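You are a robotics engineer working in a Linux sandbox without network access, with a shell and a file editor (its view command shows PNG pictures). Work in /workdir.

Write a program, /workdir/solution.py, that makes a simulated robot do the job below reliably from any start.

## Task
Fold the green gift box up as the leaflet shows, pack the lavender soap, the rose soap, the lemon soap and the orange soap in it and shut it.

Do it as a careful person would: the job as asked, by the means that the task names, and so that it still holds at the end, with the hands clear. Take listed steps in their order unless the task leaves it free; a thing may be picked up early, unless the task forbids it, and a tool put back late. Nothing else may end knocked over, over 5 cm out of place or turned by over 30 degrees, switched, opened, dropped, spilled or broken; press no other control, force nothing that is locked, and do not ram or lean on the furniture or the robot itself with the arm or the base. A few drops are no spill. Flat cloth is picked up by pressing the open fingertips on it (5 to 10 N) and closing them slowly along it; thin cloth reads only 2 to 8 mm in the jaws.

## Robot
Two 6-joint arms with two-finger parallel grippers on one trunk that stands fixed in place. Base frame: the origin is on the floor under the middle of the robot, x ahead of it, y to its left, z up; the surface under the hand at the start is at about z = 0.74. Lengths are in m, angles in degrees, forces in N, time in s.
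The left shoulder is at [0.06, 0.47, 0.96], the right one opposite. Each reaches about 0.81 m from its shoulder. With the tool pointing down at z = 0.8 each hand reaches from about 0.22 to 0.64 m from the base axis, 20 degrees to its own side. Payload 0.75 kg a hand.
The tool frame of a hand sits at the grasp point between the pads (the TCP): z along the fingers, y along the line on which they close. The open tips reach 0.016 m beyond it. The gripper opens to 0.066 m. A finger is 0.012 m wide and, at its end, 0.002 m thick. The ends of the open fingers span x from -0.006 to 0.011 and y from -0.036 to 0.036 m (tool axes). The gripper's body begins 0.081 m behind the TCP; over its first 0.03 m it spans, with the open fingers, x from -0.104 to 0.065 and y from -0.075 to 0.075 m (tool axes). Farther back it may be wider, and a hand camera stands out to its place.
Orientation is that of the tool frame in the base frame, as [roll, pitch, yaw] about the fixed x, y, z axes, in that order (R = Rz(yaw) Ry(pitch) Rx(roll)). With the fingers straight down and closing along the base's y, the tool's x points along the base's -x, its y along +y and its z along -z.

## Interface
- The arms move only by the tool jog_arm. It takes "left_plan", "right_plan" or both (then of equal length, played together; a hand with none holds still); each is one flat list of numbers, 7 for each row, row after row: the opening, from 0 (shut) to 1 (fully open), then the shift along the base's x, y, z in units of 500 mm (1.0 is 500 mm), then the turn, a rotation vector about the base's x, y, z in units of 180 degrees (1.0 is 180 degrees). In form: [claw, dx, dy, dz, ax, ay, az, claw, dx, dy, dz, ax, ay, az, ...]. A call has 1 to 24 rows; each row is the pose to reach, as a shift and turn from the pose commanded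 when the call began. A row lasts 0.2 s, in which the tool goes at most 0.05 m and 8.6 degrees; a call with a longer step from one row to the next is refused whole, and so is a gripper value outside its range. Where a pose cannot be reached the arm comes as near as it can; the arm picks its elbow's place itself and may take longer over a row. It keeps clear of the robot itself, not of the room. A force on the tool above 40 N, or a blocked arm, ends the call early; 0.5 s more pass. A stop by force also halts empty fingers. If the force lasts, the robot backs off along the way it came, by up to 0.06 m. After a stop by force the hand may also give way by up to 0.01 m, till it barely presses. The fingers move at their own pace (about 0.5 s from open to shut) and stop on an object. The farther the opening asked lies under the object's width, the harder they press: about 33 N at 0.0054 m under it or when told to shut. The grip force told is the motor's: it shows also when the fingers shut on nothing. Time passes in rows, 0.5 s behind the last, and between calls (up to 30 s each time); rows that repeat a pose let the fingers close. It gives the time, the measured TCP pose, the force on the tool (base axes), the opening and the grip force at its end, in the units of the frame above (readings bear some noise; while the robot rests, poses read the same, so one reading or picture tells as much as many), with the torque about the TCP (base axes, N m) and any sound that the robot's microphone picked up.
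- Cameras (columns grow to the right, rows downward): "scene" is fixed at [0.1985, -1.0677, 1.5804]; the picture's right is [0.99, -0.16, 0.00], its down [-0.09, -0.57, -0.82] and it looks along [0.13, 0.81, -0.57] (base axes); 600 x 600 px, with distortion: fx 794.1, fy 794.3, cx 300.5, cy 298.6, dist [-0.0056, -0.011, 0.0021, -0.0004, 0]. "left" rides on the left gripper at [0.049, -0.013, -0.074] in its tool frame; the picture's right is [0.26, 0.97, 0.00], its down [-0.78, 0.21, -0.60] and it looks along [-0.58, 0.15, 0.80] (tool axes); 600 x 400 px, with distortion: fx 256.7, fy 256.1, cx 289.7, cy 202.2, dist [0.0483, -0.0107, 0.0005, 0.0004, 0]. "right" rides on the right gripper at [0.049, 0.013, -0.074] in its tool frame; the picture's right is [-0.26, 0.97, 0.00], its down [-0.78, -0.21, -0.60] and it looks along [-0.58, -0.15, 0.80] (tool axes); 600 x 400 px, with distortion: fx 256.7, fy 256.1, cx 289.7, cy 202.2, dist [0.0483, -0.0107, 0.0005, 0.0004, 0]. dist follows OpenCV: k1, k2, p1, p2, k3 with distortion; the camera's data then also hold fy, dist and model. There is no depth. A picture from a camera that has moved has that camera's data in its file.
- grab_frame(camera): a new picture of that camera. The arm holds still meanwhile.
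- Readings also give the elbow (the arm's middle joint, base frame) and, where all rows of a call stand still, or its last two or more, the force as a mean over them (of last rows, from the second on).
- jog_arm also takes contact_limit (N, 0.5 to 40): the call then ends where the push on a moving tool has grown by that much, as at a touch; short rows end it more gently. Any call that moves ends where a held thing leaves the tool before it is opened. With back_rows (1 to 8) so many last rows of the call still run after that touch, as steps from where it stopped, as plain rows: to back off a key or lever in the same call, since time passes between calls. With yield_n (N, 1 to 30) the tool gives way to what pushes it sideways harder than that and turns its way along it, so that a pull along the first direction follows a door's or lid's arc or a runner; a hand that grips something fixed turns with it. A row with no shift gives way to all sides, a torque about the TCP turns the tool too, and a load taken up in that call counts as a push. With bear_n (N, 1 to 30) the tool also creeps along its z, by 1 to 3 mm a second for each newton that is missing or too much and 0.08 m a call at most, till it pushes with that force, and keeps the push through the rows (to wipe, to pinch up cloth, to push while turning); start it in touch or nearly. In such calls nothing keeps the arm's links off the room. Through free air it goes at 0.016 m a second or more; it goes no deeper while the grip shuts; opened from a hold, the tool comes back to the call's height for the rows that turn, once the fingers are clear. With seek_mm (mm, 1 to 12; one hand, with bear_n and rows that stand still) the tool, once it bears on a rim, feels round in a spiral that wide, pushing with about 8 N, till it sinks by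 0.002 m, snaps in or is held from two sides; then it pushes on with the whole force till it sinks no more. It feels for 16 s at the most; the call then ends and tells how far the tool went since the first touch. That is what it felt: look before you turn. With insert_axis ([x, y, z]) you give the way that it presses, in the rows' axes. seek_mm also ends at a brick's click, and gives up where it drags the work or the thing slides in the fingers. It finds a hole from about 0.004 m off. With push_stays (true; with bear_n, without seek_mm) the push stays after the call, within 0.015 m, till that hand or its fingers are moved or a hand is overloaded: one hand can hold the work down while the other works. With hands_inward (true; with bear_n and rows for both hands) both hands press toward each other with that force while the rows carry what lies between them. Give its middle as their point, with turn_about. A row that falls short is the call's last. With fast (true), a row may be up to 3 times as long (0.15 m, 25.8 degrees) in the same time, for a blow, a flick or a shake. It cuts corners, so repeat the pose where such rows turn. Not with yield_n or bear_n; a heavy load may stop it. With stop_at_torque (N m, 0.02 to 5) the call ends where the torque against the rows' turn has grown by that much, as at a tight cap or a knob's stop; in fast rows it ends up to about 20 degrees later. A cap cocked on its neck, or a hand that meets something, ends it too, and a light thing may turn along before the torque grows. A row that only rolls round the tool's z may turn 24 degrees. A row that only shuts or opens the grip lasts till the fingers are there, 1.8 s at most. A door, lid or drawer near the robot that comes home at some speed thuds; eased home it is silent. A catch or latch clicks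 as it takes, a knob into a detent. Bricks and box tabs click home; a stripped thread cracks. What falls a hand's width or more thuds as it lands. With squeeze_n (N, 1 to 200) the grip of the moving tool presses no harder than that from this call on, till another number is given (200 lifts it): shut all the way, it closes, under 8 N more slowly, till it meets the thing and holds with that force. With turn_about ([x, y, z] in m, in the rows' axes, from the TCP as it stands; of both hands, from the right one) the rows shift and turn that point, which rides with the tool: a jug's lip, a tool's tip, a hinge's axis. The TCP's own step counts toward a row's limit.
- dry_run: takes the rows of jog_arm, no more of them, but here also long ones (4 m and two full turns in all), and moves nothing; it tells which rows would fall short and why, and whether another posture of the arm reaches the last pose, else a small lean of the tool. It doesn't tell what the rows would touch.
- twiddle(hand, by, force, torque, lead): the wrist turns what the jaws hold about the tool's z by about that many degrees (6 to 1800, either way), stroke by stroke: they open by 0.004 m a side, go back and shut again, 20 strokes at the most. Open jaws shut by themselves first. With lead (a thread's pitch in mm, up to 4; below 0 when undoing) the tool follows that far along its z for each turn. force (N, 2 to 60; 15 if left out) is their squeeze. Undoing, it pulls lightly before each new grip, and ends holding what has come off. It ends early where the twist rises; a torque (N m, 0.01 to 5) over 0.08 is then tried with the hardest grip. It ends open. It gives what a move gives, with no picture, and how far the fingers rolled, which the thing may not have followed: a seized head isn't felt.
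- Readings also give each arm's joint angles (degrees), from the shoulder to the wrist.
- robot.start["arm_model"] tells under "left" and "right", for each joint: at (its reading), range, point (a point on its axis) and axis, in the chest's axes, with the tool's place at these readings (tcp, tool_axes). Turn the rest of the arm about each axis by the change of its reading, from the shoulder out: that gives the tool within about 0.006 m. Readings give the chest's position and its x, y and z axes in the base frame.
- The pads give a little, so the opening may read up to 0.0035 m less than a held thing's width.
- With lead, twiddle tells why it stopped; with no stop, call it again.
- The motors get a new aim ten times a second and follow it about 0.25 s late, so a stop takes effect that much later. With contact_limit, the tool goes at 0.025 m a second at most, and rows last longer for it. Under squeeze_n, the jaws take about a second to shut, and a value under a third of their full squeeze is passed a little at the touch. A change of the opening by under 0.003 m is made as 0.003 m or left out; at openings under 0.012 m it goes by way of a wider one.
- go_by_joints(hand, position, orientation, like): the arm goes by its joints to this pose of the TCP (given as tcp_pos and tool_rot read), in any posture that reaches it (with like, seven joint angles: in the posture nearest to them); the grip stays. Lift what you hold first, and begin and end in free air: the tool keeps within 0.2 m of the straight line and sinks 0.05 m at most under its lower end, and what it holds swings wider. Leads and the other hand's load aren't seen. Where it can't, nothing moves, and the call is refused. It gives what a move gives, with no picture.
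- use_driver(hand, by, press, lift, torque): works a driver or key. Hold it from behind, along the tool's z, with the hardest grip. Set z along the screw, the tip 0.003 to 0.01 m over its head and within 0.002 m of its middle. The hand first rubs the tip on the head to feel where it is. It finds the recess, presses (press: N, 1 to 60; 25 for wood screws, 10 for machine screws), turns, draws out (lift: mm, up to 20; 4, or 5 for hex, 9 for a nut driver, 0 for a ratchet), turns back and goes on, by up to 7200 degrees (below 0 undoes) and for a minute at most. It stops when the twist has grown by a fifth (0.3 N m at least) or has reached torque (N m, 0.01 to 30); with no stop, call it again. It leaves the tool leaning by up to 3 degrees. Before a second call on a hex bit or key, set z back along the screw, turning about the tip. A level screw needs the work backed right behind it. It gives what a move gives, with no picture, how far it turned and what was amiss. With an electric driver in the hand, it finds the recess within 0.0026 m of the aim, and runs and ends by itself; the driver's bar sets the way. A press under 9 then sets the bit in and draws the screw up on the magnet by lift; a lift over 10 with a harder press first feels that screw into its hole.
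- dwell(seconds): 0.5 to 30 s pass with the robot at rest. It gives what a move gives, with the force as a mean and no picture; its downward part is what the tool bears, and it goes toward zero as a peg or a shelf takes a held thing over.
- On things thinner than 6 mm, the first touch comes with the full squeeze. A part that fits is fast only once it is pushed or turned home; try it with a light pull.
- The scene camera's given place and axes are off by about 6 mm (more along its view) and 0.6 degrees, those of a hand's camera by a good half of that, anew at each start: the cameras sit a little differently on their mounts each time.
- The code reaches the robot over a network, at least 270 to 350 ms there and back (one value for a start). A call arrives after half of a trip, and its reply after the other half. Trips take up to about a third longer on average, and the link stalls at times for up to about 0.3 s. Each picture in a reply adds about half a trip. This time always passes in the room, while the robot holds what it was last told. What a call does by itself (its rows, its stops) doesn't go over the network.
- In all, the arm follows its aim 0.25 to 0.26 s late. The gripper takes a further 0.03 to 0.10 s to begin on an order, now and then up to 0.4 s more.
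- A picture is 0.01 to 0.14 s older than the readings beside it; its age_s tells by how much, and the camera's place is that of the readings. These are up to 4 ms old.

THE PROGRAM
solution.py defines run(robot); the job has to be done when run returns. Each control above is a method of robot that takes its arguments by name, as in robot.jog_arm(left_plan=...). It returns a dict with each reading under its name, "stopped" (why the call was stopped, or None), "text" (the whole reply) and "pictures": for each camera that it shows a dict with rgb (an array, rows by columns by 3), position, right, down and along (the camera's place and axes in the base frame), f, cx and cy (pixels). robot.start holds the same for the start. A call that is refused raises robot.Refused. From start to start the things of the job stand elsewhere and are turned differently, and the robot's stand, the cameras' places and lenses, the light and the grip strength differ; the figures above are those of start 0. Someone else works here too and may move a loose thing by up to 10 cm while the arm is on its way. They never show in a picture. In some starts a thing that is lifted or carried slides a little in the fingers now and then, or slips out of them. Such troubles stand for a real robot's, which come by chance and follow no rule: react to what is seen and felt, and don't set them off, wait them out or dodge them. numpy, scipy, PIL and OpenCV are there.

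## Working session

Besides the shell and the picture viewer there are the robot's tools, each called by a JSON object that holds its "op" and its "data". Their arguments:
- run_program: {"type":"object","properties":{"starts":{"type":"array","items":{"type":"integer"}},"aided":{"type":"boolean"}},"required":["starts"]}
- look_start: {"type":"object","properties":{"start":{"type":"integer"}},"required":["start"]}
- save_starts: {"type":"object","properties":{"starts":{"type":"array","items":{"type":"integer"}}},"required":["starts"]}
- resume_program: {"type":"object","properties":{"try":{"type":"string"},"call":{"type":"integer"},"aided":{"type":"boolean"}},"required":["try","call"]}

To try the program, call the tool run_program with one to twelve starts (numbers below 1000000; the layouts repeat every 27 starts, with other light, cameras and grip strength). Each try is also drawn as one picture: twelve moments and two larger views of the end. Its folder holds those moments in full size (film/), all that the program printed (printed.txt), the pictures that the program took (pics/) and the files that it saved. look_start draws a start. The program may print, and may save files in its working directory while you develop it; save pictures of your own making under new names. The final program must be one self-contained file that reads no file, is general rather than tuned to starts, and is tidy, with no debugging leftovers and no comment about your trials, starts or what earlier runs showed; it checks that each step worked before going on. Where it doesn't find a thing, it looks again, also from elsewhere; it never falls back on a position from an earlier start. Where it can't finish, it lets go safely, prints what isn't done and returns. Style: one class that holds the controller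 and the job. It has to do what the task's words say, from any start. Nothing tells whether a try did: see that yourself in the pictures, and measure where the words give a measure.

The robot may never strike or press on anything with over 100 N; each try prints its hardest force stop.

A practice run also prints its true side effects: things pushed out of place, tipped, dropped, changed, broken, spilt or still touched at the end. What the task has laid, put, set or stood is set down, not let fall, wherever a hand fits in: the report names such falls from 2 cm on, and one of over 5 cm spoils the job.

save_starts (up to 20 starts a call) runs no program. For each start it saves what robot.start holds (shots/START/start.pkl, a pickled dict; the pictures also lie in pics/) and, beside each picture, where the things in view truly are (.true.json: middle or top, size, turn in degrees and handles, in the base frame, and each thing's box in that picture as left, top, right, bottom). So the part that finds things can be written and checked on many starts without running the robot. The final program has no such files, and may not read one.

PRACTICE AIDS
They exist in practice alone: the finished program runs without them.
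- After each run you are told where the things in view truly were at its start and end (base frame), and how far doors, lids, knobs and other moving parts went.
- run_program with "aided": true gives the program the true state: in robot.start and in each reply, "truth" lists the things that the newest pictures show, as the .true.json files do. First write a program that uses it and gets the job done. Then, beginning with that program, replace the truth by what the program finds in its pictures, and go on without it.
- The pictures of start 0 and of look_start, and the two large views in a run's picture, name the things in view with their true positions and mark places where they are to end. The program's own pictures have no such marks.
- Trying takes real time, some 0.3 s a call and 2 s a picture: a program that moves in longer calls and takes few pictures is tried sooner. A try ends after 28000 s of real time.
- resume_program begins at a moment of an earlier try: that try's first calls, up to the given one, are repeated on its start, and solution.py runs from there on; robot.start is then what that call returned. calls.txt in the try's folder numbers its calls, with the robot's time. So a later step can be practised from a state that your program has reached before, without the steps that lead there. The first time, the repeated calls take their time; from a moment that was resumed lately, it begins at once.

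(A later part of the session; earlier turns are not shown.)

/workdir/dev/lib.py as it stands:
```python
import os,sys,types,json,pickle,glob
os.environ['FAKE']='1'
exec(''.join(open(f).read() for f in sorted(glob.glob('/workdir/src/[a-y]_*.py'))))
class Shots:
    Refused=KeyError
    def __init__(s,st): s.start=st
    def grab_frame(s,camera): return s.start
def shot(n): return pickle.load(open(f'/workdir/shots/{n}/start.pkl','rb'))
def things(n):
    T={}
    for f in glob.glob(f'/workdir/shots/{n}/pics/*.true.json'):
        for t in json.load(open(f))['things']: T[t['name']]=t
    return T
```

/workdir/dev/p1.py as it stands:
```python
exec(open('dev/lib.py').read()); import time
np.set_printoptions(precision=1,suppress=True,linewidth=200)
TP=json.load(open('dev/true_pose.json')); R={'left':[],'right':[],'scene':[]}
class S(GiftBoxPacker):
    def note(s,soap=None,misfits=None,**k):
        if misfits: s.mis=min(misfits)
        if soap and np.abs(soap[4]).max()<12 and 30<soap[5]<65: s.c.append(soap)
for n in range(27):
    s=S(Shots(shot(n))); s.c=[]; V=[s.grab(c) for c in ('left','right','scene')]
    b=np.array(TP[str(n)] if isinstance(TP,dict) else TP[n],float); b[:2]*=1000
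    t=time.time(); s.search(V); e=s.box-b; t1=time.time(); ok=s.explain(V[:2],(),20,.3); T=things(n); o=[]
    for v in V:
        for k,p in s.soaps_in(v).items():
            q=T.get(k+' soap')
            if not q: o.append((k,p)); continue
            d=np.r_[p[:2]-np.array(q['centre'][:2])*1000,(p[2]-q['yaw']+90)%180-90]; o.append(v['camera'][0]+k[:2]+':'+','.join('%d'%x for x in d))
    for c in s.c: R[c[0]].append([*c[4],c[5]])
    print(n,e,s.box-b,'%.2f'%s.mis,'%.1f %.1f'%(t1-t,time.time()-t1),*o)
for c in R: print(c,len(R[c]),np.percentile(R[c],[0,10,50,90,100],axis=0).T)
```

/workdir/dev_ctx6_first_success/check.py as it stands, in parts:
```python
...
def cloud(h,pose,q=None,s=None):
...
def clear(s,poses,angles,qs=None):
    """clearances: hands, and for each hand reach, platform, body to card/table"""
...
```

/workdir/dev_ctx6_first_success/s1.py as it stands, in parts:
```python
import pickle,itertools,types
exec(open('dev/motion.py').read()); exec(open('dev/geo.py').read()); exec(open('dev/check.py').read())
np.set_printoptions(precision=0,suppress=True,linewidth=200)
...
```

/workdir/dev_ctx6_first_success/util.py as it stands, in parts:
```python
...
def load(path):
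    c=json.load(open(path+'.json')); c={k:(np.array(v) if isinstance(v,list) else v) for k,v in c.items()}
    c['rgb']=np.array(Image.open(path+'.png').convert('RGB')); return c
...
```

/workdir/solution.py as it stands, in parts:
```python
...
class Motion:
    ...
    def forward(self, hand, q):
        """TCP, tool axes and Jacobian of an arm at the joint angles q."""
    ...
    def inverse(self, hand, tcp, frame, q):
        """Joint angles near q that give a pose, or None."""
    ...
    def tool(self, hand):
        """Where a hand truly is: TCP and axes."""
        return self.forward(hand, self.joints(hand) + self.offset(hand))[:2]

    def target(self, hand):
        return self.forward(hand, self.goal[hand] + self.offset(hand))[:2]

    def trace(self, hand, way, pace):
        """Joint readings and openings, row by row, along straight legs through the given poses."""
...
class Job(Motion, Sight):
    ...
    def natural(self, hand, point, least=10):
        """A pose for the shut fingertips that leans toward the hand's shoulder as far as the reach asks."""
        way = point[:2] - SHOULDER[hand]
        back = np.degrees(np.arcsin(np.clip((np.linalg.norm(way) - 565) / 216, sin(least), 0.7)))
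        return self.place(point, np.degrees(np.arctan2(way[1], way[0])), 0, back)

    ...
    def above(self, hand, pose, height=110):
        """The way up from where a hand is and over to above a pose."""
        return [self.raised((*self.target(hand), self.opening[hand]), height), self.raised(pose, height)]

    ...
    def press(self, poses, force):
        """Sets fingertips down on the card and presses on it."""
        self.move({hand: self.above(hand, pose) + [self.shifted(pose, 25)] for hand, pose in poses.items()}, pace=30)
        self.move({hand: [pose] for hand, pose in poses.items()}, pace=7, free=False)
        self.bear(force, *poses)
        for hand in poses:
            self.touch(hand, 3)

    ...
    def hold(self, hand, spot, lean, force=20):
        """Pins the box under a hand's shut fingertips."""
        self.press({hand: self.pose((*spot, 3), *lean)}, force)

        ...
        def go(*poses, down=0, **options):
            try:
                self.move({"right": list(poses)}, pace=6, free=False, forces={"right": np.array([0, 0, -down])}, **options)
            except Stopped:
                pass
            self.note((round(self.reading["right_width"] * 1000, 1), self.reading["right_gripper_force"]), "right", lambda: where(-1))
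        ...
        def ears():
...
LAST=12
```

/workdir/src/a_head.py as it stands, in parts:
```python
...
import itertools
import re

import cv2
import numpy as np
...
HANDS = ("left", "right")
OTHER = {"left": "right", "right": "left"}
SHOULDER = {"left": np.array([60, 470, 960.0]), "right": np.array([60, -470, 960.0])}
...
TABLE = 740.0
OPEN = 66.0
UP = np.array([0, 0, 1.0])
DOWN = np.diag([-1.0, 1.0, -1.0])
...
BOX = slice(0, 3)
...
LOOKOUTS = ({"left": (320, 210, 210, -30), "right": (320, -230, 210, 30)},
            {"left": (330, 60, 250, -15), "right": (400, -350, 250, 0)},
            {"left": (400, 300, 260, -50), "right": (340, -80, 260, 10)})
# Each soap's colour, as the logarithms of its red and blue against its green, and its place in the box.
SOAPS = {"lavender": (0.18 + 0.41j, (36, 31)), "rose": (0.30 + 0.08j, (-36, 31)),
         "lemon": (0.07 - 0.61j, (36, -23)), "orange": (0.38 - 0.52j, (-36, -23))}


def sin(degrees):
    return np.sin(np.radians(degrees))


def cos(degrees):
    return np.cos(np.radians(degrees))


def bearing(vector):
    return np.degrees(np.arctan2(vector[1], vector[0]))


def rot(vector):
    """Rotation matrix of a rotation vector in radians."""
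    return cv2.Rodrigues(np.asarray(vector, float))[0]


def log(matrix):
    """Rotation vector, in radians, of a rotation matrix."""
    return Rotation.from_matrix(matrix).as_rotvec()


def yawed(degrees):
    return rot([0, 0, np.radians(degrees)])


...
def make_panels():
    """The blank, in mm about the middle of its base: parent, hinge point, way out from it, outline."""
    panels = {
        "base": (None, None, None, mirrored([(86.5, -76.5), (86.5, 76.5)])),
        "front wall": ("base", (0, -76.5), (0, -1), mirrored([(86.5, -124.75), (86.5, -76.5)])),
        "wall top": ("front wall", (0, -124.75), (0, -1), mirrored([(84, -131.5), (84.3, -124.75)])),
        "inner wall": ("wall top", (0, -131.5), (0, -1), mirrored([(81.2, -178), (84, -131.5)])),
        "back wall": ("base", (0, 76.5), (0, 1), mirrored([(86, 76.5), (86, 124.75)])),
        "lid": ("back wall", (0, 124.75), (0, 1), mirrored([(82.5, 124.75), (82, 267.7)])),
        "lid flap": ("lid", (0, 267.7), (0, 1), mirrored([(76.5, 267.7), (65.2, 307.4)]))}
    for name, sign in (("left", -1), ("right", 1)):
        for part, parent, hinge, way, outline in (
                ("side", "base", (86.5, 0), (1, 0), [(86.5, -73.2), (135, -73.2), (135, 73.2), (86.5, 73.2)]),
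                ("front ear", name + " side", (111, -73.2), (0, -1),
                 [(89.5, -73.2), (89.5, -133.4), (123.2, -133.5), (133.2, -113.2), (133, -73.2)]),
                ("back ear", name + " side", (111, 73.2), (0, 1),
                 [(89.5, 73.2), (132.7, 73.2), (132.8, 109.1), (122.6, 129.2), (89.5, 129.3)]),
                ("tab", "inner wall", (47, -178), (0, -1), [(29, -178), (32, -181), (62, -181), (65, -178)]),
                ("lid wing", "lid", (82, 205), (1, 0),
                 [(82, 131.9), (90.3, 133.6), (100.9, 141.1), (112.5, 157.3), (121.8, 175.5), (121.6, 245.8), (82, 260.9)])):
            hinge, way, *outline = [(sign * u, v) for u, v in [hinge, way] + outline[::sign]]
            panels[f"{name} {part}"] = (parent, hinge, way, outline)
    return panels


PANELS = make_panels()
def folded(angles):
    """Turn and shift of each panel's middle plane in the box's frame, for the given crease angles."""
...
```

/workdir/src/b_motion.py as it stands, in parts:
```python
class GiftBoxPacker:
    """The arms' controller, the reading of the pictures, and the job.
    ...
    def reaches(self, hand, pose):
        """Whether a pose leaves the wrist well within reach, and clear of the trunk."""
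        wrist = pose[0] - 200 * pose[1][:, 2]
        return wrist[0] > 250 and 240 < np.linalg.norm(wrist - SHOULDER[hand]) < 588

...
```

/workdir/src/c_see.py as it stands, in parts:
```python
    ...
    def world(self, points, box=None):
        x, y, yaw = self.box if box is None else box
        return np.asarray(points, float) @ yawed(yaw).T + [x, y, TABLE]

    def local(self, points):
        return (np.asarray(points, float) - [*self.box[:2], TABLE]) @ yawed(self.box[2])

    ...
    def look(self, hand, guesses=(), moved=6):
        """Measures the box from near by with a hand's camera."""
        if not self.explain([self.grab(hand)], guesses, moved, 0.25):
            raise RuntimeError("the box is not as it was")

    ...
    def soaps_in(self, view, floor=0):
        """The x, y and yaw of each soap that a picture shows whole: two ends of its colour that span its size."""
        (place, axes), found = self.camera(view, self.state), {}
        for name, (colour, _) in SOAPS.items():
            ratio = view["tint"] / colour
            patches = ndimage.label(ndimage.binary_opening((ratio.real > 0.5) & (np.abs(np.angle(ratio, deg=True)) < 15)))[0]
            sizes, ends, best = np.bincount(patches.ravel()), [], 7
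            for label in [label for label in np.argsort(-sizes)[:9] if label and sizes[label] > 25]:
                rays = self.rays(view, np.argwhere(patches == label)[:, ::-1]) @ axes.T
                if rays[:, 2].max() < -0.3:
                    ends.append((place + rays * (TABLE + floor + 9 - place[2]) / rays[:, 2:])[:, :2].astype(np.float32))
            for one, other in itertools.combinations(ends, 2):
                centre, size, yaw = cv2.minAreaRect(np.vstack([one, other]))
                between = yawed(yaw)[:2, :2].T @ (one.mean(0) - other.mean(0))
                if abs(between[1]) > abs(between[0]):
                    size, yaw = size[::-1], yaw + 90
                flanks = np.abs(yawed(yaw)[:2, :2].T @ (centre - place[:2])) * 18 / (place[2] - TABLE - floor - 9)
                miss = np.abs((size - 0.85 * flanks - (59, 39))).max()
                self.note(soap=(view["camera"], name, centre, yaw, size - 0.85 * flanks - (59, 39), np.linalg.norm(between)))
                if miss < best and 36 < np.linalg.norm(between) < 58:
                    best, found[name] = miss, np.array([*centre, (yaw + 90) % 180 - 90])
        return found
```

```bash
cd /workdir; python3 - <<'E'
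p='src/c_see.py'; s=open(p).read()
s=s.replace('''                if abs(between[1]) > abs(between[0]):
                    size, yaw = size[::-1], yaw + 90
''','''                if abs(between[1]) > abs(between[0]):
                    size, between, yaw = size[::-1], between[::-1], yaw + 90
''')
s=s.replace("if miss < best and 36 < np.linalg.norm(between) < 58:","if miss < best and 40 < abs(between[0]) < 58 and abs(between[1]) < 5:")
s=s.replace("np.abs((size - 0.85 * flanks - (59, 39))).max()","np.abs(size - 0.85 * flanks - (59, 39)).max()")
s=s.replace('''                self.note(soap=(view["camera"], name, centre, yaw, size - 0.85 * flanks - (59, 39), np.linalg.norm(between)))\n''','')
open(p,'w').write(s)
E
sed -i '$d' dev/p1.py; python3 dev/p1.py | grep -E -o ' [lrs][a-z]{2}:[-0-9]+,[-0-9]+,[-0-9]+' | awk -F, '{n++; if ($3>4||$3<-4) print} END{print n}'
cat > src/d_hands.py <<'E'
    # ---------------------------------------------------------------- the hands at the table

    def place(self, point, heading, side=0, back=0, opening=0, finger=0):
        """The pose that puts the end of a finger on a point, with the hand leaning sideways and back."""
        frame = yawed(heading) @ DOWN @ rot([np.radians(side), 0, 0]) @ rot([0, -np.radians(back), 0])
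        return point + 4.5 * abs(sin(back)) * UP - frame @ [3.5, finger * opening / 2, 16], frame, opening

    def pose(self, point, heading, *lean, **grip):
        """The same in the box's frame."""
        return self.place(self.world(point), self.box[2] + heading, *lean, **grip)

    def natural(self, hand, point):
        """A pose for the shut fingertips that leans toward the hand's shoulder as far as the reach asks."""
        way = (point - SHOULDER[hand])[:2]
        return self.place(point, bearing(way), 0, np.degrees(np.arcsin(np.clip((np.linalg.norm(way) - 565) / 216, sin(10), 0.7))))

    def shifted(self, pose, height):
        return (pose[0] + height * UP, *pose[1:])

    def above(self, hand, pose, height=110):
        """The way up from where a hand is and over to above a pose."""
        return [self.shifted(end, max(TABLE + height - end[0][2], 0)) for end in (self.target(hand), pose)]

    def lookout(self, hand, spots=LOOKOUTS[0]):
        x, y, height, heading = spots[hand]
        return self.place(np.array([x, y, TABLE + height]), heading, 0, -10, OPEN)

    def rest(self, spots=LOOKOUTS[0]):
        self.move({hand: self.above(hand, self.lookout(hand, spots), 130) for hand in HANDS}, 40, HANDS)

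    def survey(self, guesses=(), soaps=()):
        """Looks down on the table, also from elsewhere, until the box and the soaps asked for are found."""
        found = False
        for spots in LOOKOUTS:
            self.rest(spots)
            views = [self.grab(hand) for hand in HANDS]
            if not found:
                found = self.box.any() and self.explain(views, guesses, 12, 0.06)
            if not found:
                self.search(views)
                found = self.explain(views, guesses, 20, 0.1 if spots is LOOKOUTS[0] else 0.2)
            if any(name not in self.soaps for name in soaps):
                views.insert(0, self.grab("scene"))
            self.views = views + self.views[:4]
            for view in views:
                self.soaps.update(self.soaps_in(view))
            self.note(survey=found)
            if found and all(name in self.soaps for name in soaps):
                return
        raise RuntimeError("a soap is not to be seen" if found else "the box is not to be seen")

    def recover(self):
        """Puts down or lets go of what the hands hold, and takes them clear."""
        def attempt(action, *arguments, **options):
            try:
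                action(*arguments, **options)
            except RuntimeError as trouble:
                print(f"While letting go: {trouble}")
        if self.carried and self.width(self.carried[0]) > 12:
            attempt(self.put_down, *self.carried, 72)
        self.carried, self.secured = None, False
        for hand in HANDS:
            tcp, frame, opening = self.tool(hand)
            opening = max(opening, min(self.width(hand) + 10, OPEN)) if self.width(hand) > 1.5 else opening
            attempt(self.go, hand, (tcp, frame, opening), force=np.zeros(3), squeeze_n=200)
            attempt(self.go, hand, (tcp - 45 * frame[:, 2], frame, opening))
        for hand in HANDS:
            attempt(self.go, hand, self.above(hand, self.target(hand), 170)[0], pace=20)
        for hand in HANDS:
            attempt(self.anchor, hand, self.lookout(hand))

    def bear(self, force, *hands):
        self.move({}, forces=dict.fromkeys(hands, -force * UP))

    def press(self, poses, force):
        """Sets fingertips down on the card and presses on it."""
        self.move({hand: self.above(hand, pose) + [self.shifted(pose, 25)] for hand, pose in poses.items()}, 30, poses)
        self.move({hand: [pose] for hand, pose in poses.items()}, 7)
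        self.bear(force, *poses)
        for hand in poses:
            self.feel(hand, 3)

    def release(self, *hands):
        poses = {hand: self.tool(hand) for hand in hands}
        self.move({hand: [pose] for hand, pose in poses.items()}, forces=dict.fromkeys(hands, np.zeros(3)))
        self.move({hand: [self.shifted(pose, by) for by in (3, 12, 40)] for hand, pose in poses.items()}, 10)

    def hold(self, hand, spot, lean, force=20):
        """Pins the box under a hand's shut fingertips."""
        self.press({hand: self.pose((*spot, 3), *lean)}, force)

    def draw(self, hand, goal):
        """Draws the box to a place under the fingertips that pin it."""
        force, start, shift, (tcp, frame, _) = self.force[hand], self.tip(hand)[:2], goal - self.box[:2], self.target(hand)
        self.go(hand, (tcp + [*shift, 0], frame, 0), force=np.array([*(3 * shift / np.linalg.norm(shift)), -10]))
        self.move({}, forces={hand: force})
        self.box[:2] += self.tip(hand)[:2] - start

    def slide(self, goal, spots):
        """Slides the box to a pose under fingertips pressed on the given spots."""
        self.press({hand: self.natural(hand, self.world((*spot, 3))) for hand, spot in spots.items()}, 8)
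        count = int(np.abs((goal - self.box) * [1, 1, 3]).max() / 12) + 1
        boxes = np.linspace(self.box, goal, count + 1)[1:]
        self.move({hand: [self.natural(hand, self.world((*spot, 3), box)) for box in boxes] for hand, spot in spots.items()})
        self.note("slid", "left")
        self.box[:] = goal
        self.release(*spots)

    def bring(self, goal, slack):
        """Clears the room round a pose, and slides the box to within some slack of it."""
        front = -150 if self.angles["front wall"] < 10 else -25
        for _ in range(5):
            self.clear_room()
            miss = goal - self.box
            if (np.abs(miss) < slack).all():
                return
            if np.linalg.norm(miss[:2]) > 70 or abs(miss[2]) < slack[2]:
                x = goal[0] if abs(miss[2]) < 15 else min(goal[0], self.box[0])
                self.slide(np.array([x, goal[1], self.box[2]]), {"left": (0, 25)})
            else:
                self.slide(goal + [0, 0, 0.2 * miss[2]], {"left": (20, 150 if front < -100 else 200), "right": (0, front)})
            self.survey()
        raise RuntimeError("the box does not slide into place")

    # ---------------------------------------------------------------- the soaps

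    def on_soap(self, soap, height, back=0, opening=0):
        """The pose whose fingertips are on either side of a soap, at a height."""
        return self.place(np.array([*soap[:2], TABLE + height]), soap[2], 0, back, opening)

    def footprint(self, soap, fingers=False):
        points = [(u, v, 0) for u in range(-30, 31, 12) for v in (-20, -7, 7, 20)] + fingers * [(0, 38, 0), (0, -38, 0)]
        return self.world(points, soap)

    def is_aside(self, soap):
        """Whether a soap lies clear of the folding, and where the right hand takes it from straight above."""
        return self.footprint(soap)[:, 1].max() < -285 and self.reaches("right", self.on_soap(soap, 6))

    def free_spot(self, name, hand, back):
        """A bare place for a soap: aside for the right hand, and within the right hand's reach for the left."""
        others = [soap for other, soap in self.soaps.items() if other != name]
        rows = (-345, -360, -330, -375, -390, -315) if hand == "right" else range(-150, 40, 15)
        for yaw, y, x in itertools.product((0, 45, -45, 90), rows, range(300, 620, 10)):
            spot = np.array([x, y, yaw], float)
            pose, room = self.on_soap(spot, 6, back), self.footprint(spot, True)
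            if (self.reaches(hand, pose) and self.reaches("right", self.on_soap(spot, 6)) and (hand == "left" or self.is_aside(spot))
                    and all(min(cdist(room, self.footprint(soap)).min(), cdist(room[:-2], self.footprint(soap, True)).min()) > 16 for soap in others)
                    and np.mean(sum(self.sample(view, view["bare"], room) for view in self.views) > 0) > 0.95):
                return spot
        raise RuntimeError(f"there is no room for the {name} soap")

    def approach(self, name):
        """Looks at a soap from near by, wherever it now is; gives the hand for it, and how far that has to lean."""
        for _ in range(4):
            if name not in self.soaps:
                self.survey(soaps=[name])
            soap = self.soaps.pop(name)
            grips = [(hand, back) for hand in HANDS[::-1] for back in (0, 10, -10, 20, -20, 30, 40)
                     if self.reaches(hand, self.on_soap(soap, 6, back))]
            if not grips:
                continue
            hand, back = grips[0]
            if np.linalg.norm(self.target(OTHER[hand])[0][:2] - soap[:2]) < 300:
                self.rest({hand: LOOKOUTS[0][hand], OTHER[hand]: (300, SHOULDER[OTHER[hand]][1] * 0.65, 210, 0)})
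            way = soap[:2] - SHOULDER[hand][:2]
            nearer = (*(soap[:2] - way * max(1 - 575 / np.linalg.norm(way), 0)), bearing(way))
            hover = self.on_soap(nearer if back > 0 else soap, 80, min(back, 0), OPEN)
            self.go(hand, *self.above(hand, hover, 96), pace=40, free=True)
            self.soaps.update(self.soaps_in(self.grab(hand)))
            self.note(soap=name)
            if name in self.soaps and np.linalg.norm(self.soaps[name][:2] - soap[:2]) < 25:
                if abs(self.soaps[name][2] - soap[2]) > 90:
                    self.soaps[name][2] += 180 * np.sign(soap[2])
                return hand, back
        raise RuntimeError(f"the {name} soap cannot be got at")

    def pick_up(self, name, hand, back):
        soap = self.soaps.pop(name)
        self.go(hand, self.on_soap(soap, 40, back, 62), pace=25, free=True)
        self.go(hand, self.on_soap(soap, 6, back, 62), pace=12)
        self.go(hand, self.on_soap(soap, 6, back), squeeze_n=15)
        self.note(("soap", round(self.width(hand), 1)), hand)
        if not 34 < self.width(hand) < 44:
            raise RuntimeError(f"the {name} soap is not between the fingers")
        self.carried = hand, soap, back
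        self.go(hand, self.on_soap(soap, 40, back), pace=15)

    def put_down(self, hand, spot, back, height, floor=0):
        """Carries the soap over to a spot, sets it down and lets go."""
        self.go(hand, *self.above(hand, self.on_soap(spot, height, back), height + 16), pace=30)
        if self.width(hand) < 12:
            raise RuntimeError("the soap has slipped out")
        self.go(hand, self.on_soap(spot, floor + 5, back), pace=10)
        self.go(hand, self.on_soap(spot, floor + 5, back, 47), squeeze_n=200)
        self.carried = None
        self.go(hand, self.on_soap(spot, 30, back, 47), self.on_soap(spot, 85, back, 47), pace=15)

    def clear_room(self):
        """Lays aside the soaps that are in the way of the folding."""
        for _ in range(10):
            names = [name for name, soap in self.soaps.items() if not self.is_aside(soap)]
            if not names:
                return
            name = min(names, key=lambda name: self.soaps[name][1])
            hand, back = self.approach(name)
            if not self.is_aside(self.soaps[name]):
                spot = self.free_spot(name, hand, back)
                self.pick_up(name, hand, back)
                self.put_down(hand, spot, back, 40)
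                self.soaps[name] = spot
            if len(names) == 1:
                self.survey()
        raise RuntimeError("the soaps do not stay aside")

    def pack(self, name):
        """Puts a soap in its place in the box, and looks that it lies there."""
        hand, back = self.approach(name)
        if hand == "left" or back:
            spot = self.free_spot(name, hand, back)
            self.pick_up(name, hand, back)
            self.put_down(hand, spot, back, 72)
            self.soaps[name] = spot
            hand, back = self.approach(name)
        self.pick_up(name, hand, back)
        self.go(hand, self.pose((0, -170, 45), 0), self.pose((0, -125, 80), 0), pace=30)
        self.look(hand, moved=4)
        spot = np.array([*self.world((*SOAPS[name][1], 0))[:2], self.box[2]])
        self.put_down(hand, spot, 0, 74, 3)
        self.go(hand, self.pose((15, 0, 125), 0, 0, -10, OPEN), pace=25, free=True)
        self.soaps.update(self.soaps_in(self.grab(hand), 3))
        self.note(soap=name)

    def is_packed(self, name):
        return name in self.soaps and (np.abs(self.local(self.footprint(self.soaps[name]))[:, :2]) < (88, 76)).all()

E
cat > src/e_fold.py <<'E'
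    # ---------------------------------------------------------------- the tray

    def beside(self, name, hand, heading, back, shift=0):
        """For work at a crease: poses of the outer fingertip by its distance out from the crease, its height and its
        lean away from it; and where that fingertip is in the same terms."""
        hinge, way = (np.array(vector, float) for vector in PANELS[name][1:3])
        hinge, outer = hinge + shift * way, np.sign(way @ [-sin(heading), cos(heading)])

        def pose(out, z, lean, opening=OPEN, finger=1):
            return self.pose((*(hinge + out * way), z), heading, outer * lean, back, opening=opening, finger=finger * outer)

        def where(finger=1):
            tip = self.local(self.tip(hand, finger * outer))
            return np.array([(tip[:2] - hinge) @ way, tip[2] - 4.5 * abs(sin(back))])
        return pose, where

    def pry(self, name, width, lifter, pose, where, force, height):
        """Drags the free edge of a flat panel up by friction, so far that its crease keeps it off the table."""
        holder = OTHER[lifter]
        for _ in range(4):
            self.go(lifter, *self.above(lifter, pose(width + 10, 50, 6), 50), pose(width + 10, 50, 6), pace=30, free=True)
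            self.look(lifter)
            out = yawed(self.box[2]) @ [*PANELS[name][2], 0]
            self.go(lifter, pose(width + 8, 8, 6), pace=12, free=True)
            self.go(lifter, pose(width + 5, 0, 6), pose(width, 0, 6), pace=4, force=-2 * UP)
            self.move({}, forces={lifter: -3 * UP - force * out, holder: -20 * UP + 0.5 * force * out})
            self.note("preload", lifter, where)
            edge, top = where(), 0
            if abs(edge[0] - width) < 12:
                self.box[:2] += (edge[0] + 3 - width) * out[:2]
                for z in np.arange(1, 14) * height / 5:
                    angle = np.degrees(np.arcsin(min(z, top + height / 4) / width))
                    along, across = cos(angle) * out + sin(angle) * UP, cos(angle) * UP - sin(angle) * out
                    self.go(lifter, pose(width * cos(angle) - 3, z, 6 + angle / 4), pace=4, force=90 / width * across - force * along)
                    self.note(round(z), lifter, where)
                    tip = where() - [0, min(edge[1], 2)]
                    if np.linalg.norm(tip) < 0.85 * width - 3:
                        break
                    top = tip[1]
                    if top > height:
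                        break
            self.move({lifter: [pose(width + 12, max(where()[1], top) + 6, 14)]}, 10, forces={lifter: 0 * UP, holder: -20 * UP})
            if top > 0.82 * height:
                return
        raise RuntimeError(f"the {name} does not come off the table")

    def fold_side(self, side):
        """Lifts a side off the table and folds it well over, while the other hand pins the base."""
        name, width, lifter, holder = side + " side", 48.5, OTHER[side], side
        heading, back, lean = (-90, 22, (-12, -19, 21)) if side == "right" else (90, 20, (42, 0, -21))
        self.bring(*(((355, 30, 8), (10, 12, 4)) if side == "right" else ((380, 25, 8), (45, 30, 7))))
        hinge, way = (np.array(vector, float) for vector in PANELS[name][1:3])
        pose, where = self.beside(name, lifter, heading, back)
        self.hold(holder, hinge - 103 * way, lean)
        if side == "left":
            self.draw(holder, (405, 20))
        if self.angles[name] < 10:
            self.pry(name, width, lifter, pose, where, 16, 0.4 * width)
        else:
            self.go(lifter, *self.above(lifter, pose(width + 12, 30, 14)), pose(width + 12, 30, 14), pace=25)
        self.go(lifter, pose(width + 9, 8, 14), pose(width + 6, -2, 14), pose(width - 11, -2, 16), pace=6)
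        self.note("under", lifter, where)
        low = [(width - 22, 3, 17), (width - 30, 9, 20), (width - 38, 14, 23), (3, 20, 26), (-6, 22, 29)]
        self.move({lifter: [pose(*step) for step in low]}, 6, forces={holder: yawed(self.box[2]) @ [*(4 * way), -20]})
        self.note("up", lifter, where)
        arc = [pose(30 * cos(angle), 1.5 + 30 * sin(angle), min(36, angle / 4), 100 - angle / 3) for angle in (120, 136, 152, 168)]
        self.move({lifter: arc}, 6, forces={holder: -18 * UP})
        self.note("arc", lifter, where)
        self.wait(20)
        self.go(lifter, *arc[-2::-1], pose(0, 35, 26), pose(22, width - 5, 20), pose(25, width + 30, 14), pace=10)
        self.look(lifter, [{name: angle} for angle in (85, 45, 10)])
        if side == "left":
            self.draw(holder, (390, 10))
        self.release(holder)
        self.survey()

    def fold_ears(self, end):
        """Turns the two front or back ears in, pushing low down so that the sides stay upright."""
        hand, way, radius, most = ("right", -1, 46, 135) if end == "front" else ("left", 1, 43, 140)
        self.bring((390, 10, 8), (18, 20, 8))
        self.hold(OTHER[hand], (0, -100 * way), (0, -25 * way, 0), 15)
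        for side, sign in (("right", 1), ("left", -1)):
            def push(angle, z=None):
                share = np.clip(angle / 150, 0, 1)
                point = (sign * (89 - radius * sin(angle)), way * (73.2 + radius * cos(angle)), z or np.interp(angle, (75, 150), (15, 9)))
                return self.pose(point, -90 * way, sign * way * (8 - 23 * share), 18 + 8 * share, opening=OPEN - 56 * share, finger=sign * way)
            name = f"{side} {end} ear"
            if self.angles[name] > 72:
                continue
            self.go(hand, *self.above(hand, push(-35, 80), 90), pace=30, free=True)
            self.look(hand, moved=4)
            self.go(hand, push(-35, 60), push(-35), pace=15, free=True)
            self.go(hand, *map(push, np.linspace(-15, most, 12)))
            self.note("in", hand)
            self.wait(10)
            self.go(hand, *map(push, (120, 100, 80, 55)), push(50, 80), pace=10)
            self.angles[name] = 85
            if end == "back":
                nudge = ((112, 80), (112, 32), (83, 32), (105, 32), (105, 80))
                self.go(hand, *(self.pose((sign * u, 55, z), -90, sign * 12, 18, opening=OPEN, finger=sign) for u, z in nudge), pace=15)
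        self.release(OTHER[hand])
        self.look(hand, self.ear_guesses(end), 4)
        self.survey()

    def ear_guesses(self, end):
        return [{f"left {end} ear": left, f"right {end} ear": right} for left in (85, 15) for right in (85, 15)]

    def over_front(self, turn):
        """The pose in which the inner fingertip has rolled the inner wall so far over the upright front wall."""
        lean, ahead = np.interp(turn, (90, 135, 180), (35, 22, 0)), 4 * min(turn / 90, 1)
        out = -6.75 * sin(turn / 2) - 35 * sin(turn) + 1.5 * cos(turn)
        z = 49.75 + 6.75 * cos(turn / 2) + 35 * cos(turn) + 1.5 * sin(turn)
        gap = 55 if turn < 100 else (np.interp(turn, (140, 180), (10, 2)) - out) / cos(lean)
        return self.beside("front wall", "right", 0, 0)[0](out - ahead, z - ahead * sin(turn) * 2, lean, gap, -1)

    def up_front(self):
        """The way on which the inner fingertip pushes the creased front wall upright."""
        pose, _ = self.beside("front wall", "right", 0, 0)
        return [pose(72, 53, 35, 55, -1)] + [pose(84 * cos(angle), 84 * sin(angle), 35, 55, -1) for angle in (50, 65, 80)]

    def raise_front(self):
        """Lifts the front wall off the table, and creases it and its top against the ears."""
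        pose, where = self.beside("front wall", "right", 0, 0)
        self.bring((392, 10, 8), (18, 20, 8))
        self.hold("left", (-5, 35), (0, 38, 0))
        self.pry("inner wall", 70, "right", *self.beside("inner wall", "right", 0, 0, -23.5), 14, 43)
        self.go("right", pose(116, 25, 48), pose(114, 8, 48), pose(110, -1, 48), pace=12)
        under = ((85, -1, 49), (72, 0, 50), (58, 0, 50), (42, 2, 50), (37, 13, 48), (32, 22, 45), (25, 30, 40), (13, 37, 30), (0, 39, 22), (-10, 40, 20))
        for step in under:
            self.go("right", pose(*step))
            self.note(step, "right", where)
        self.go("right", pose(20, 45, 30), pose(55, 55, 30), pose(75, 80, 30), pose(80, 110, 35), pose(80, 95, 35, 55, -1), pace=14)
        self.go("right", pose(80, 50, 35, 55, -1), *self.up_front()[1:], *map(self.over_front, (5, 30, 55, 75)))
        self.note("creased", "right", lambda: where(-1))
        self.wait(5)
        self.go("right", *map(self.over_front, (55, 30)), pose(20, 90, 35, 55, -1), pose(70, 90, 35, 55, -1), pace=12)
        self.release("left")
        self.survey(FRONT_GUESSES[1:])

    def tuck_front(self):
        """Rolls the inner wall down over the ears, while the left hand keeps the sides upright, until the tabs are home."""
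        def astride(z, opening):
            frame = self.pose((0, 0, 0), -90, 0, 58)[1]
            return self.world((0, 73.2, z)) - frame @ [19, 0, -34], frame, opening

        def work(*poses, down=0, **options):
            try:
                self.go("right", *poses, pace=6, force=-down * UP, **options)
            except RuntimeError as trouble:
                if "left the tool" not in str(trouble):
                    raise
            self.note((round(self.width("right"), 1), self.reading["right_gripper_force"]), "right", lambda: where(-1))
        (pose, where), (pinch, _) = self.beside("front wall", "right", 0, 0), self.beside("front wall", "right", 0, 10)
        self.bring((395, 12, 8), (22, 25, 9))
        self.move({"left": self.above("left", astride(80, OPEN)) + [astride(80, OPEN)],
                   "right": self.above("right", pose(75, 100, 35, 55, -1))}, 25, HANDS)
        self.look("right", moved=4)
        self.look("left", moved=1)
        self.go("left", astride(52, OPEN), pace=6)
        self.bear(12, "left")
        self.go("left", astride(48, 48), pace=6)
        self.note("closed", "left")
        self.go("right", *self.up_front(), *map(self.over_front, (5, 30, 55, 75, 95, 115, 130)))
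        self.note("rolled", "right", lambda: where(-1))
        self.go("right", pose(-36, 14, 20, 46, -1), pose(-28, 7, 15, 34, -1), pace=6)
        self.note("low", "right", lambda: where(-1))
        work(pinch(-28, 6, 0, 36, -1), pinch(-28, 6, -15, 42, -1))
        work(pinch(-9, 11, -15, 0, 0))
        work(pinch(-4, 13, 0, 0, 0))
        work(pinch(-4, 14, 0, 0, 0), down=4, squeeze_n=11)
        work(pinch(-4, 4, 0, 0, 0), down=13)
        work(pinch(-4, 8, 0, 30, 0), pinch(-4, 80, 0, 30, 0), squeeze_n=200)
        self.release("left")
        self.survey(FRONT_GUESSES[:2])
        if self.angles["front wall"] > 80:
            frame = self.pose((0, 0, 0), 90, 0, 60)[1]
            down = self.world((0, -71, 52)) - frame @ [13, 0, -8], frame, 0
            self.go("right", *self.above("right", down), self.shifted(down, 20), pace=25, free=True)
            self.go("right", down, pace=6)
            self.bear(14, "right")
            self.note("pressed", "right")
            self.release("right")
            self.survey(FRONT_GUESSES[:2])

    def is_tray(self):
        """Whether the front wall stays up by itself; if so, the tray's creases are square for good."""
        if self.angles["front wall"] > 82 and self.angles["inner wall"] > 70:
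            self.locked = {*FRONT_GUESSES[0], *(f"{side} {part}" for side in HANDS for part in ("side", "front ear"))}
            self.angles.update(dict.fromkeys(self.locked, 90))
        return bool(self.locked)

    # ---------------------------------------------------------------- the lid

    def on_front(self, z, back, opening=0):
        return self.pose((0, -72.5, z), 0, 0, back, opening=opening)

    def grasp(self, hand, back):
        """Takes the tray by its front wall."""
        self.go(hand, *self.above(hand, self.on_front(75, back, OPEN), 90), pace=30, free=True)
        self.look(hand)
        self.go(hand, self.on_front(60, back, 40), self.on_front(22, back, 40), pace=12, free=True)
        self.go(hand, self.on_front(22, back))
        self.note(("grip", round(self.width(hand), 1)), hand)
        if not 4 < self.width(hand) < 14:
            raise RuntimeError("the front wall is not between the fingers")

    def let_go(self, hand):
        tcp, frame, _ = self.tool(hand)
        self.go(hand, (tcp, frame, 0), force=0 * UP)
        self.go(hand, (tcp, frame, 40))
        self.go(hand, (tcp + 50 * UP, frame, 40), pace=15)
        self.secured = False

    def secure(self, goal):
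        """Slides the tray to a pose by its front wall with the right hand, which keeps it pressed to the table there."""
        if not self.secured:
            if not self.reaches("right", self.on_front(22, 10)):
                self.hold("left", (0, 0), (0, 15, 12), 12)
                self.draw("left", (370, 30))
                self.release("left")
            self.go("left", *self.above("left", self.pose((0, 230, 215), 0, 35, 0, 45), 215), pace=30, free=True)
            self.grasp("right", 10)
            self.secured = True
        else:
            self.go("left", self.pose((0, 230, 235), 0, 30, 0, 45), pace=30, free=True)
        way = []
        for self.box[:] in np.linspace(self.box, goal, 5)[1:]:
            way.append(self.on_front(22, 10))
        self.go("right", *way, pace=15, force=0 * UP)
        self.bear(8, "right")

    def raise_back(self):
        """Folds the back wall by rolling the tray over onto it and back, while the lid lies on the table."""
        def rolled(angle):
            (tcp, frame, _), hinge = self.on_front(22, 0), self.world((0, 76.5, 1.5))
            turn = rot(-np.radians(angle) * yawed(self.box[2])[:, 0])
            return hinge + turn @ (tcp - hinge), turn @ frame, 0
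        if self.angles["back wall"] < 10:
            self.bring((395, 60, 8), (25, 70, 9))
        if np.linalg.norm(self.box[:2] - (400, 105)) > 12:
            self.hold("left", (0, 15), (0, 12, 0), 12)
            self.draw("left", (400, 105))
            self.release("left")
        self.grasp("left", 0)
        self.go("left", *map(rolled, np.linspace(10, 92, 9)), pace=15)
        self.bear(6, "left")
        self.wait(15)
        self.note("held", "left")
        self.go("left", *map(rolled, range(80, -1, -10)), pace=15, force=0 * UP)
        self.go("left", self.on_front(22, 0, 40))
        self.go("left", self.on_front(70, 0, 40), pace=15)
        self.go("left", self.pose((-90, -60, 215), 0, opening=OPEN), pace=30)
        self.survey(BACK_GUESSES)

    def on_panel(self, name, point, into, opening, angles):
        """The pose that puts the fingertips at a point of a panel, one on each face, pointing along a direction in it."""
        frame, shift = folded({**self.angles, **angles})[name]
        axes = yawed(self.box[2]) @ frame @ np.c_[np.cross(-UP, into), -UP, into]
        return self.world(frame @ point + shift) - axes @ [3.5, 0, 16], axes, opening

    def pinch(self, name, grip, clear):
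        """Takes a flap of the lid between the left hand's fingers."""
        self.go("left", grip(min(self.angles[name], 80), 45, clear), pace=25, free=True)
        self.look("left", moved=2)
        self.go("left", grip(self.angles[name], 45, 40), grip(self.angles[name], 45), pace=10)
        self.go("left", grip(self.angles[name], 0))
        self.note(("grip", round(self.width("left"), 1)), "left")
        if not 0.8 < self.width("left") < 8:
            raise RuntimeError(f"the {name} is not between the fingers")

    def fold_wing(self, side):
        """Pinches a wing of the lid and rolls it nearly flat onto the lid, so that it springs back to a right angle."""
        name, sign = side + " lid wing", 1 if side == "right" else -1
        into = np.array([-sign * sin(35), -cos(35), 0])

        def grip(angle, opening, back=0):
            wall = self.angles["back wall"] + np.interp(angle, (95, 150), (2, 15))
            return self.on_panel(name, [sign * 110, 234, 0] - back * into, into, opening, {name: angle, "back wall": wall})
        self.secure((320, 40, 15) if side == "right" else (305, 50, -33))
        if side == "left":
            self.go("left", self.pose((-60, 250, 200), 0, 35, 0, 45), pace=30, free=True)
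        self.pinch(name, grip, 50)
        self.go("left", *(grip(angle, 0) for angle in np.linspace(self.angles[name], 160, 9)[1:]), pace=15)
        self.note(("rolled", round(self.width("left"), 1)), "left")
        self.wait(20)
        self.go("left", *(grip(angle, 0) for angle in (140, 120, 102)), pace=15)
        self.go("left", grip(102, 24))
        self.go("left", grip(100, 24, 50), pace=12)
        self.go("left", grip(80, OPEN, 70), pace=20, free=True)
        self.look("left", [{name: angle} for angle in (92, 50, 5)], 2)

    def fold_flap(self):
        """Pinches the lid's flap and creases it."""
        name, into = "lid flap", np.array([0, -1.0, 0])

        def grip(angle, opening, back=0):
            wall = self.angles["back wall"] - np.interp(angle, (60, 100), (0, 8))
            return self.on_panel(name, [0, 283 + back, 0], into, opening, {name: angle, "back wall": wall})
        self.secure((360, -35, 8))
        self.pinch(name, grip, 55)
        self.go("left", *(grip(angle, 0) for angle in np.linspace(self.angles[name], 100, 6)[1:]), pace=15)
        self.note("rolled", "left")
        self.go("left", grip(80, 0), grip(55, 0), pace=15)
        self.go("left", grip(55, 30))
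        self.go("left", grip(55, 30, 45), grip(20, OPEN, 70), pace=15)
        self.look("left", [{name: 50}, {name: 5}], 2)
        self.let_go("right")

    def on_lid(self, wall, lid, along, height=-1.5):
        frame, shift = folded({"back wall": wall, "lid": lid})["lid"]
        return frame @ [0, 124.75 + along, height] + shift

    def shut(self):
        """The left hand brings the back wall up and the lid over; the right one tucks the flap in and presses the lid down."""
        def push(wall, lid, along, lean=45):
            return self.pose(self.on_lid(wall, lid, along, -3.5), 0, lean, opening=60, finger=-1)

        def stop(v, z):
            return self.pose((0, v, z), 90, 0, 45)

        def cup(lid, flap, lift=0):
            upper = self.on_lid(90, lid, 112, -1.5 - lift)
            lower = self.on_lid(90, lid, 143 + 22 * cos(flap) + 1.5 * sin(flap), 22 * sin(flap) - 1.5 * cos(flap) - lift)
            gap = (upper - lower)[1:]
            return self.pose(upper, 0, -bearing(gap), opening=np.linalg.norm(gap), finger=1)
        rest = self.angles["back wall"]
        self.move({"right": self.above("right", stop(-95, 60), 80) + [stop(-95, 20)],
                   "left": self.above("left", push(rest, 0, 240, 50), 215) + [push(rest, 0, 240, 50), push(rest - 12, 0, 190, 60)]}, 25, HANDS)
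        self.move({"right": [stop(-81, 18)], "left": [push(rest - 10, 0, 118, 62)]}, 12)
        for step in ((60, 2, 112, 55), (80, 4, 100), (88, 4, 42), (90, 20, 42), (90, 40, 42), (90, 52, 42), (90, 62, 42)):
            self.go("left", push(*step), pace=10)
            self.note(step, "left", lambda: self.local(self.tip("left", -1))[1:])
        self.angles.update({"back wall": 90, "lid": 58})
        self.go("right", stop(-130, 40), stop(-150, 150), cup(55, 45, 25), pace=25, free=True)
        self.snap("scene", "right")
        for step in ((62, 45), (69, 50), (70, 80), (70, 112), (76, 110), (80, 105)):
            self.go("right", cup(*step), pace=6)
            self.note(step, "right", lambda: self.local(self.tip("right", -1))[1:])
        for lid, lean, opening in ((80, 0, 60), (85, 15, 50), (90, 15, 50)):
            self.go("right", self.pose(self.on_lid(90, lid, 120), 0, lean, opening=opening, finger=1), pace=6)
            self.note(lid, "right", lambda: self.local(self.tip("right", 1))[1:])
        for force in range(2, 13, 2):
            if self.local(self.tip("right", 1))[2] > 50:
                self.bear(force, "right")
                self.note(force, "right", lambda: self.local(self.tip("right", 1))[1:])
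        self.wait(15)
        tcp, frame, _ = self.tool("left")
        self.go("left", (tcp - 40 * frame[:, 2], frame, 60), pace=10)
        self.release("right")
        self.survey(LID_GUESSES)

E
cat > src/f_job.py <<'E'
    # ---------------------------------------------------------------- the job

    def begin(self):
        for hand in HANDS:
            self.anchor(hand, self.lookout(hand))
        self.survey(soaps=SOAPS)

    def steps(self):
        """The job: for each step what it is, how it is done, what shows that it is done, and what it may have left."""
        def least(angle, *names):
            return lambda: min(self.angles[name] for name in names) > angle

        def anywhere(name):
            return [{name: angle} for angle in (85, 45, 5)]
        yield "find the box and the soaps", self.begin, lambda: self.box.any() and len(self.soaps) == len(SOAPS), ()
        for side in HANDS[::-1]:
            yield f"fold the {side} side up", partial(self.fold_side, side), least(73, side + " side"), anywhere(side + " side")
        for end in ("front", "back"):
            yield f"turn the {end} ears in", partial(self.fold_ears, end), least(72, *self.ear_guesses(end)[0]), self.ear_guesses(end)
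        yield "fold the front wall up", self.raise_front, least(35, "front wall"), FRONT_GUESSES[1:]
        yield "fold the inner wall down", self.tuck_front, self.is_tray, FRONT_GUESSES
        yield "fold the back wall up", self.raise_back, least(28, "back wall"), BACK_GUESSES
        for side in HANDS[::-1]:
            yield f"fold the lid's {side} wing", partial(self.fold_wing, side), least(86, side + " lid wing"), anywhere(side + " lid wing")
        yield "fold the lid's flap", self.fold_flap, least(38, "lid flap"), anywhere("lid flap")
        for name in SOAPS:
            yield f"pack the {name} soap", partial(self.pack, name), partial(self.is_packed, name), ()
        yield "shut the lid", self.shut, least(80, "back wall", "lid"), LID_GUESSES

    def achieve(self, what, step, done, guesses):
        """Does a step, and again where it did not work; tells whether it is done."""
        for _ in range(4):
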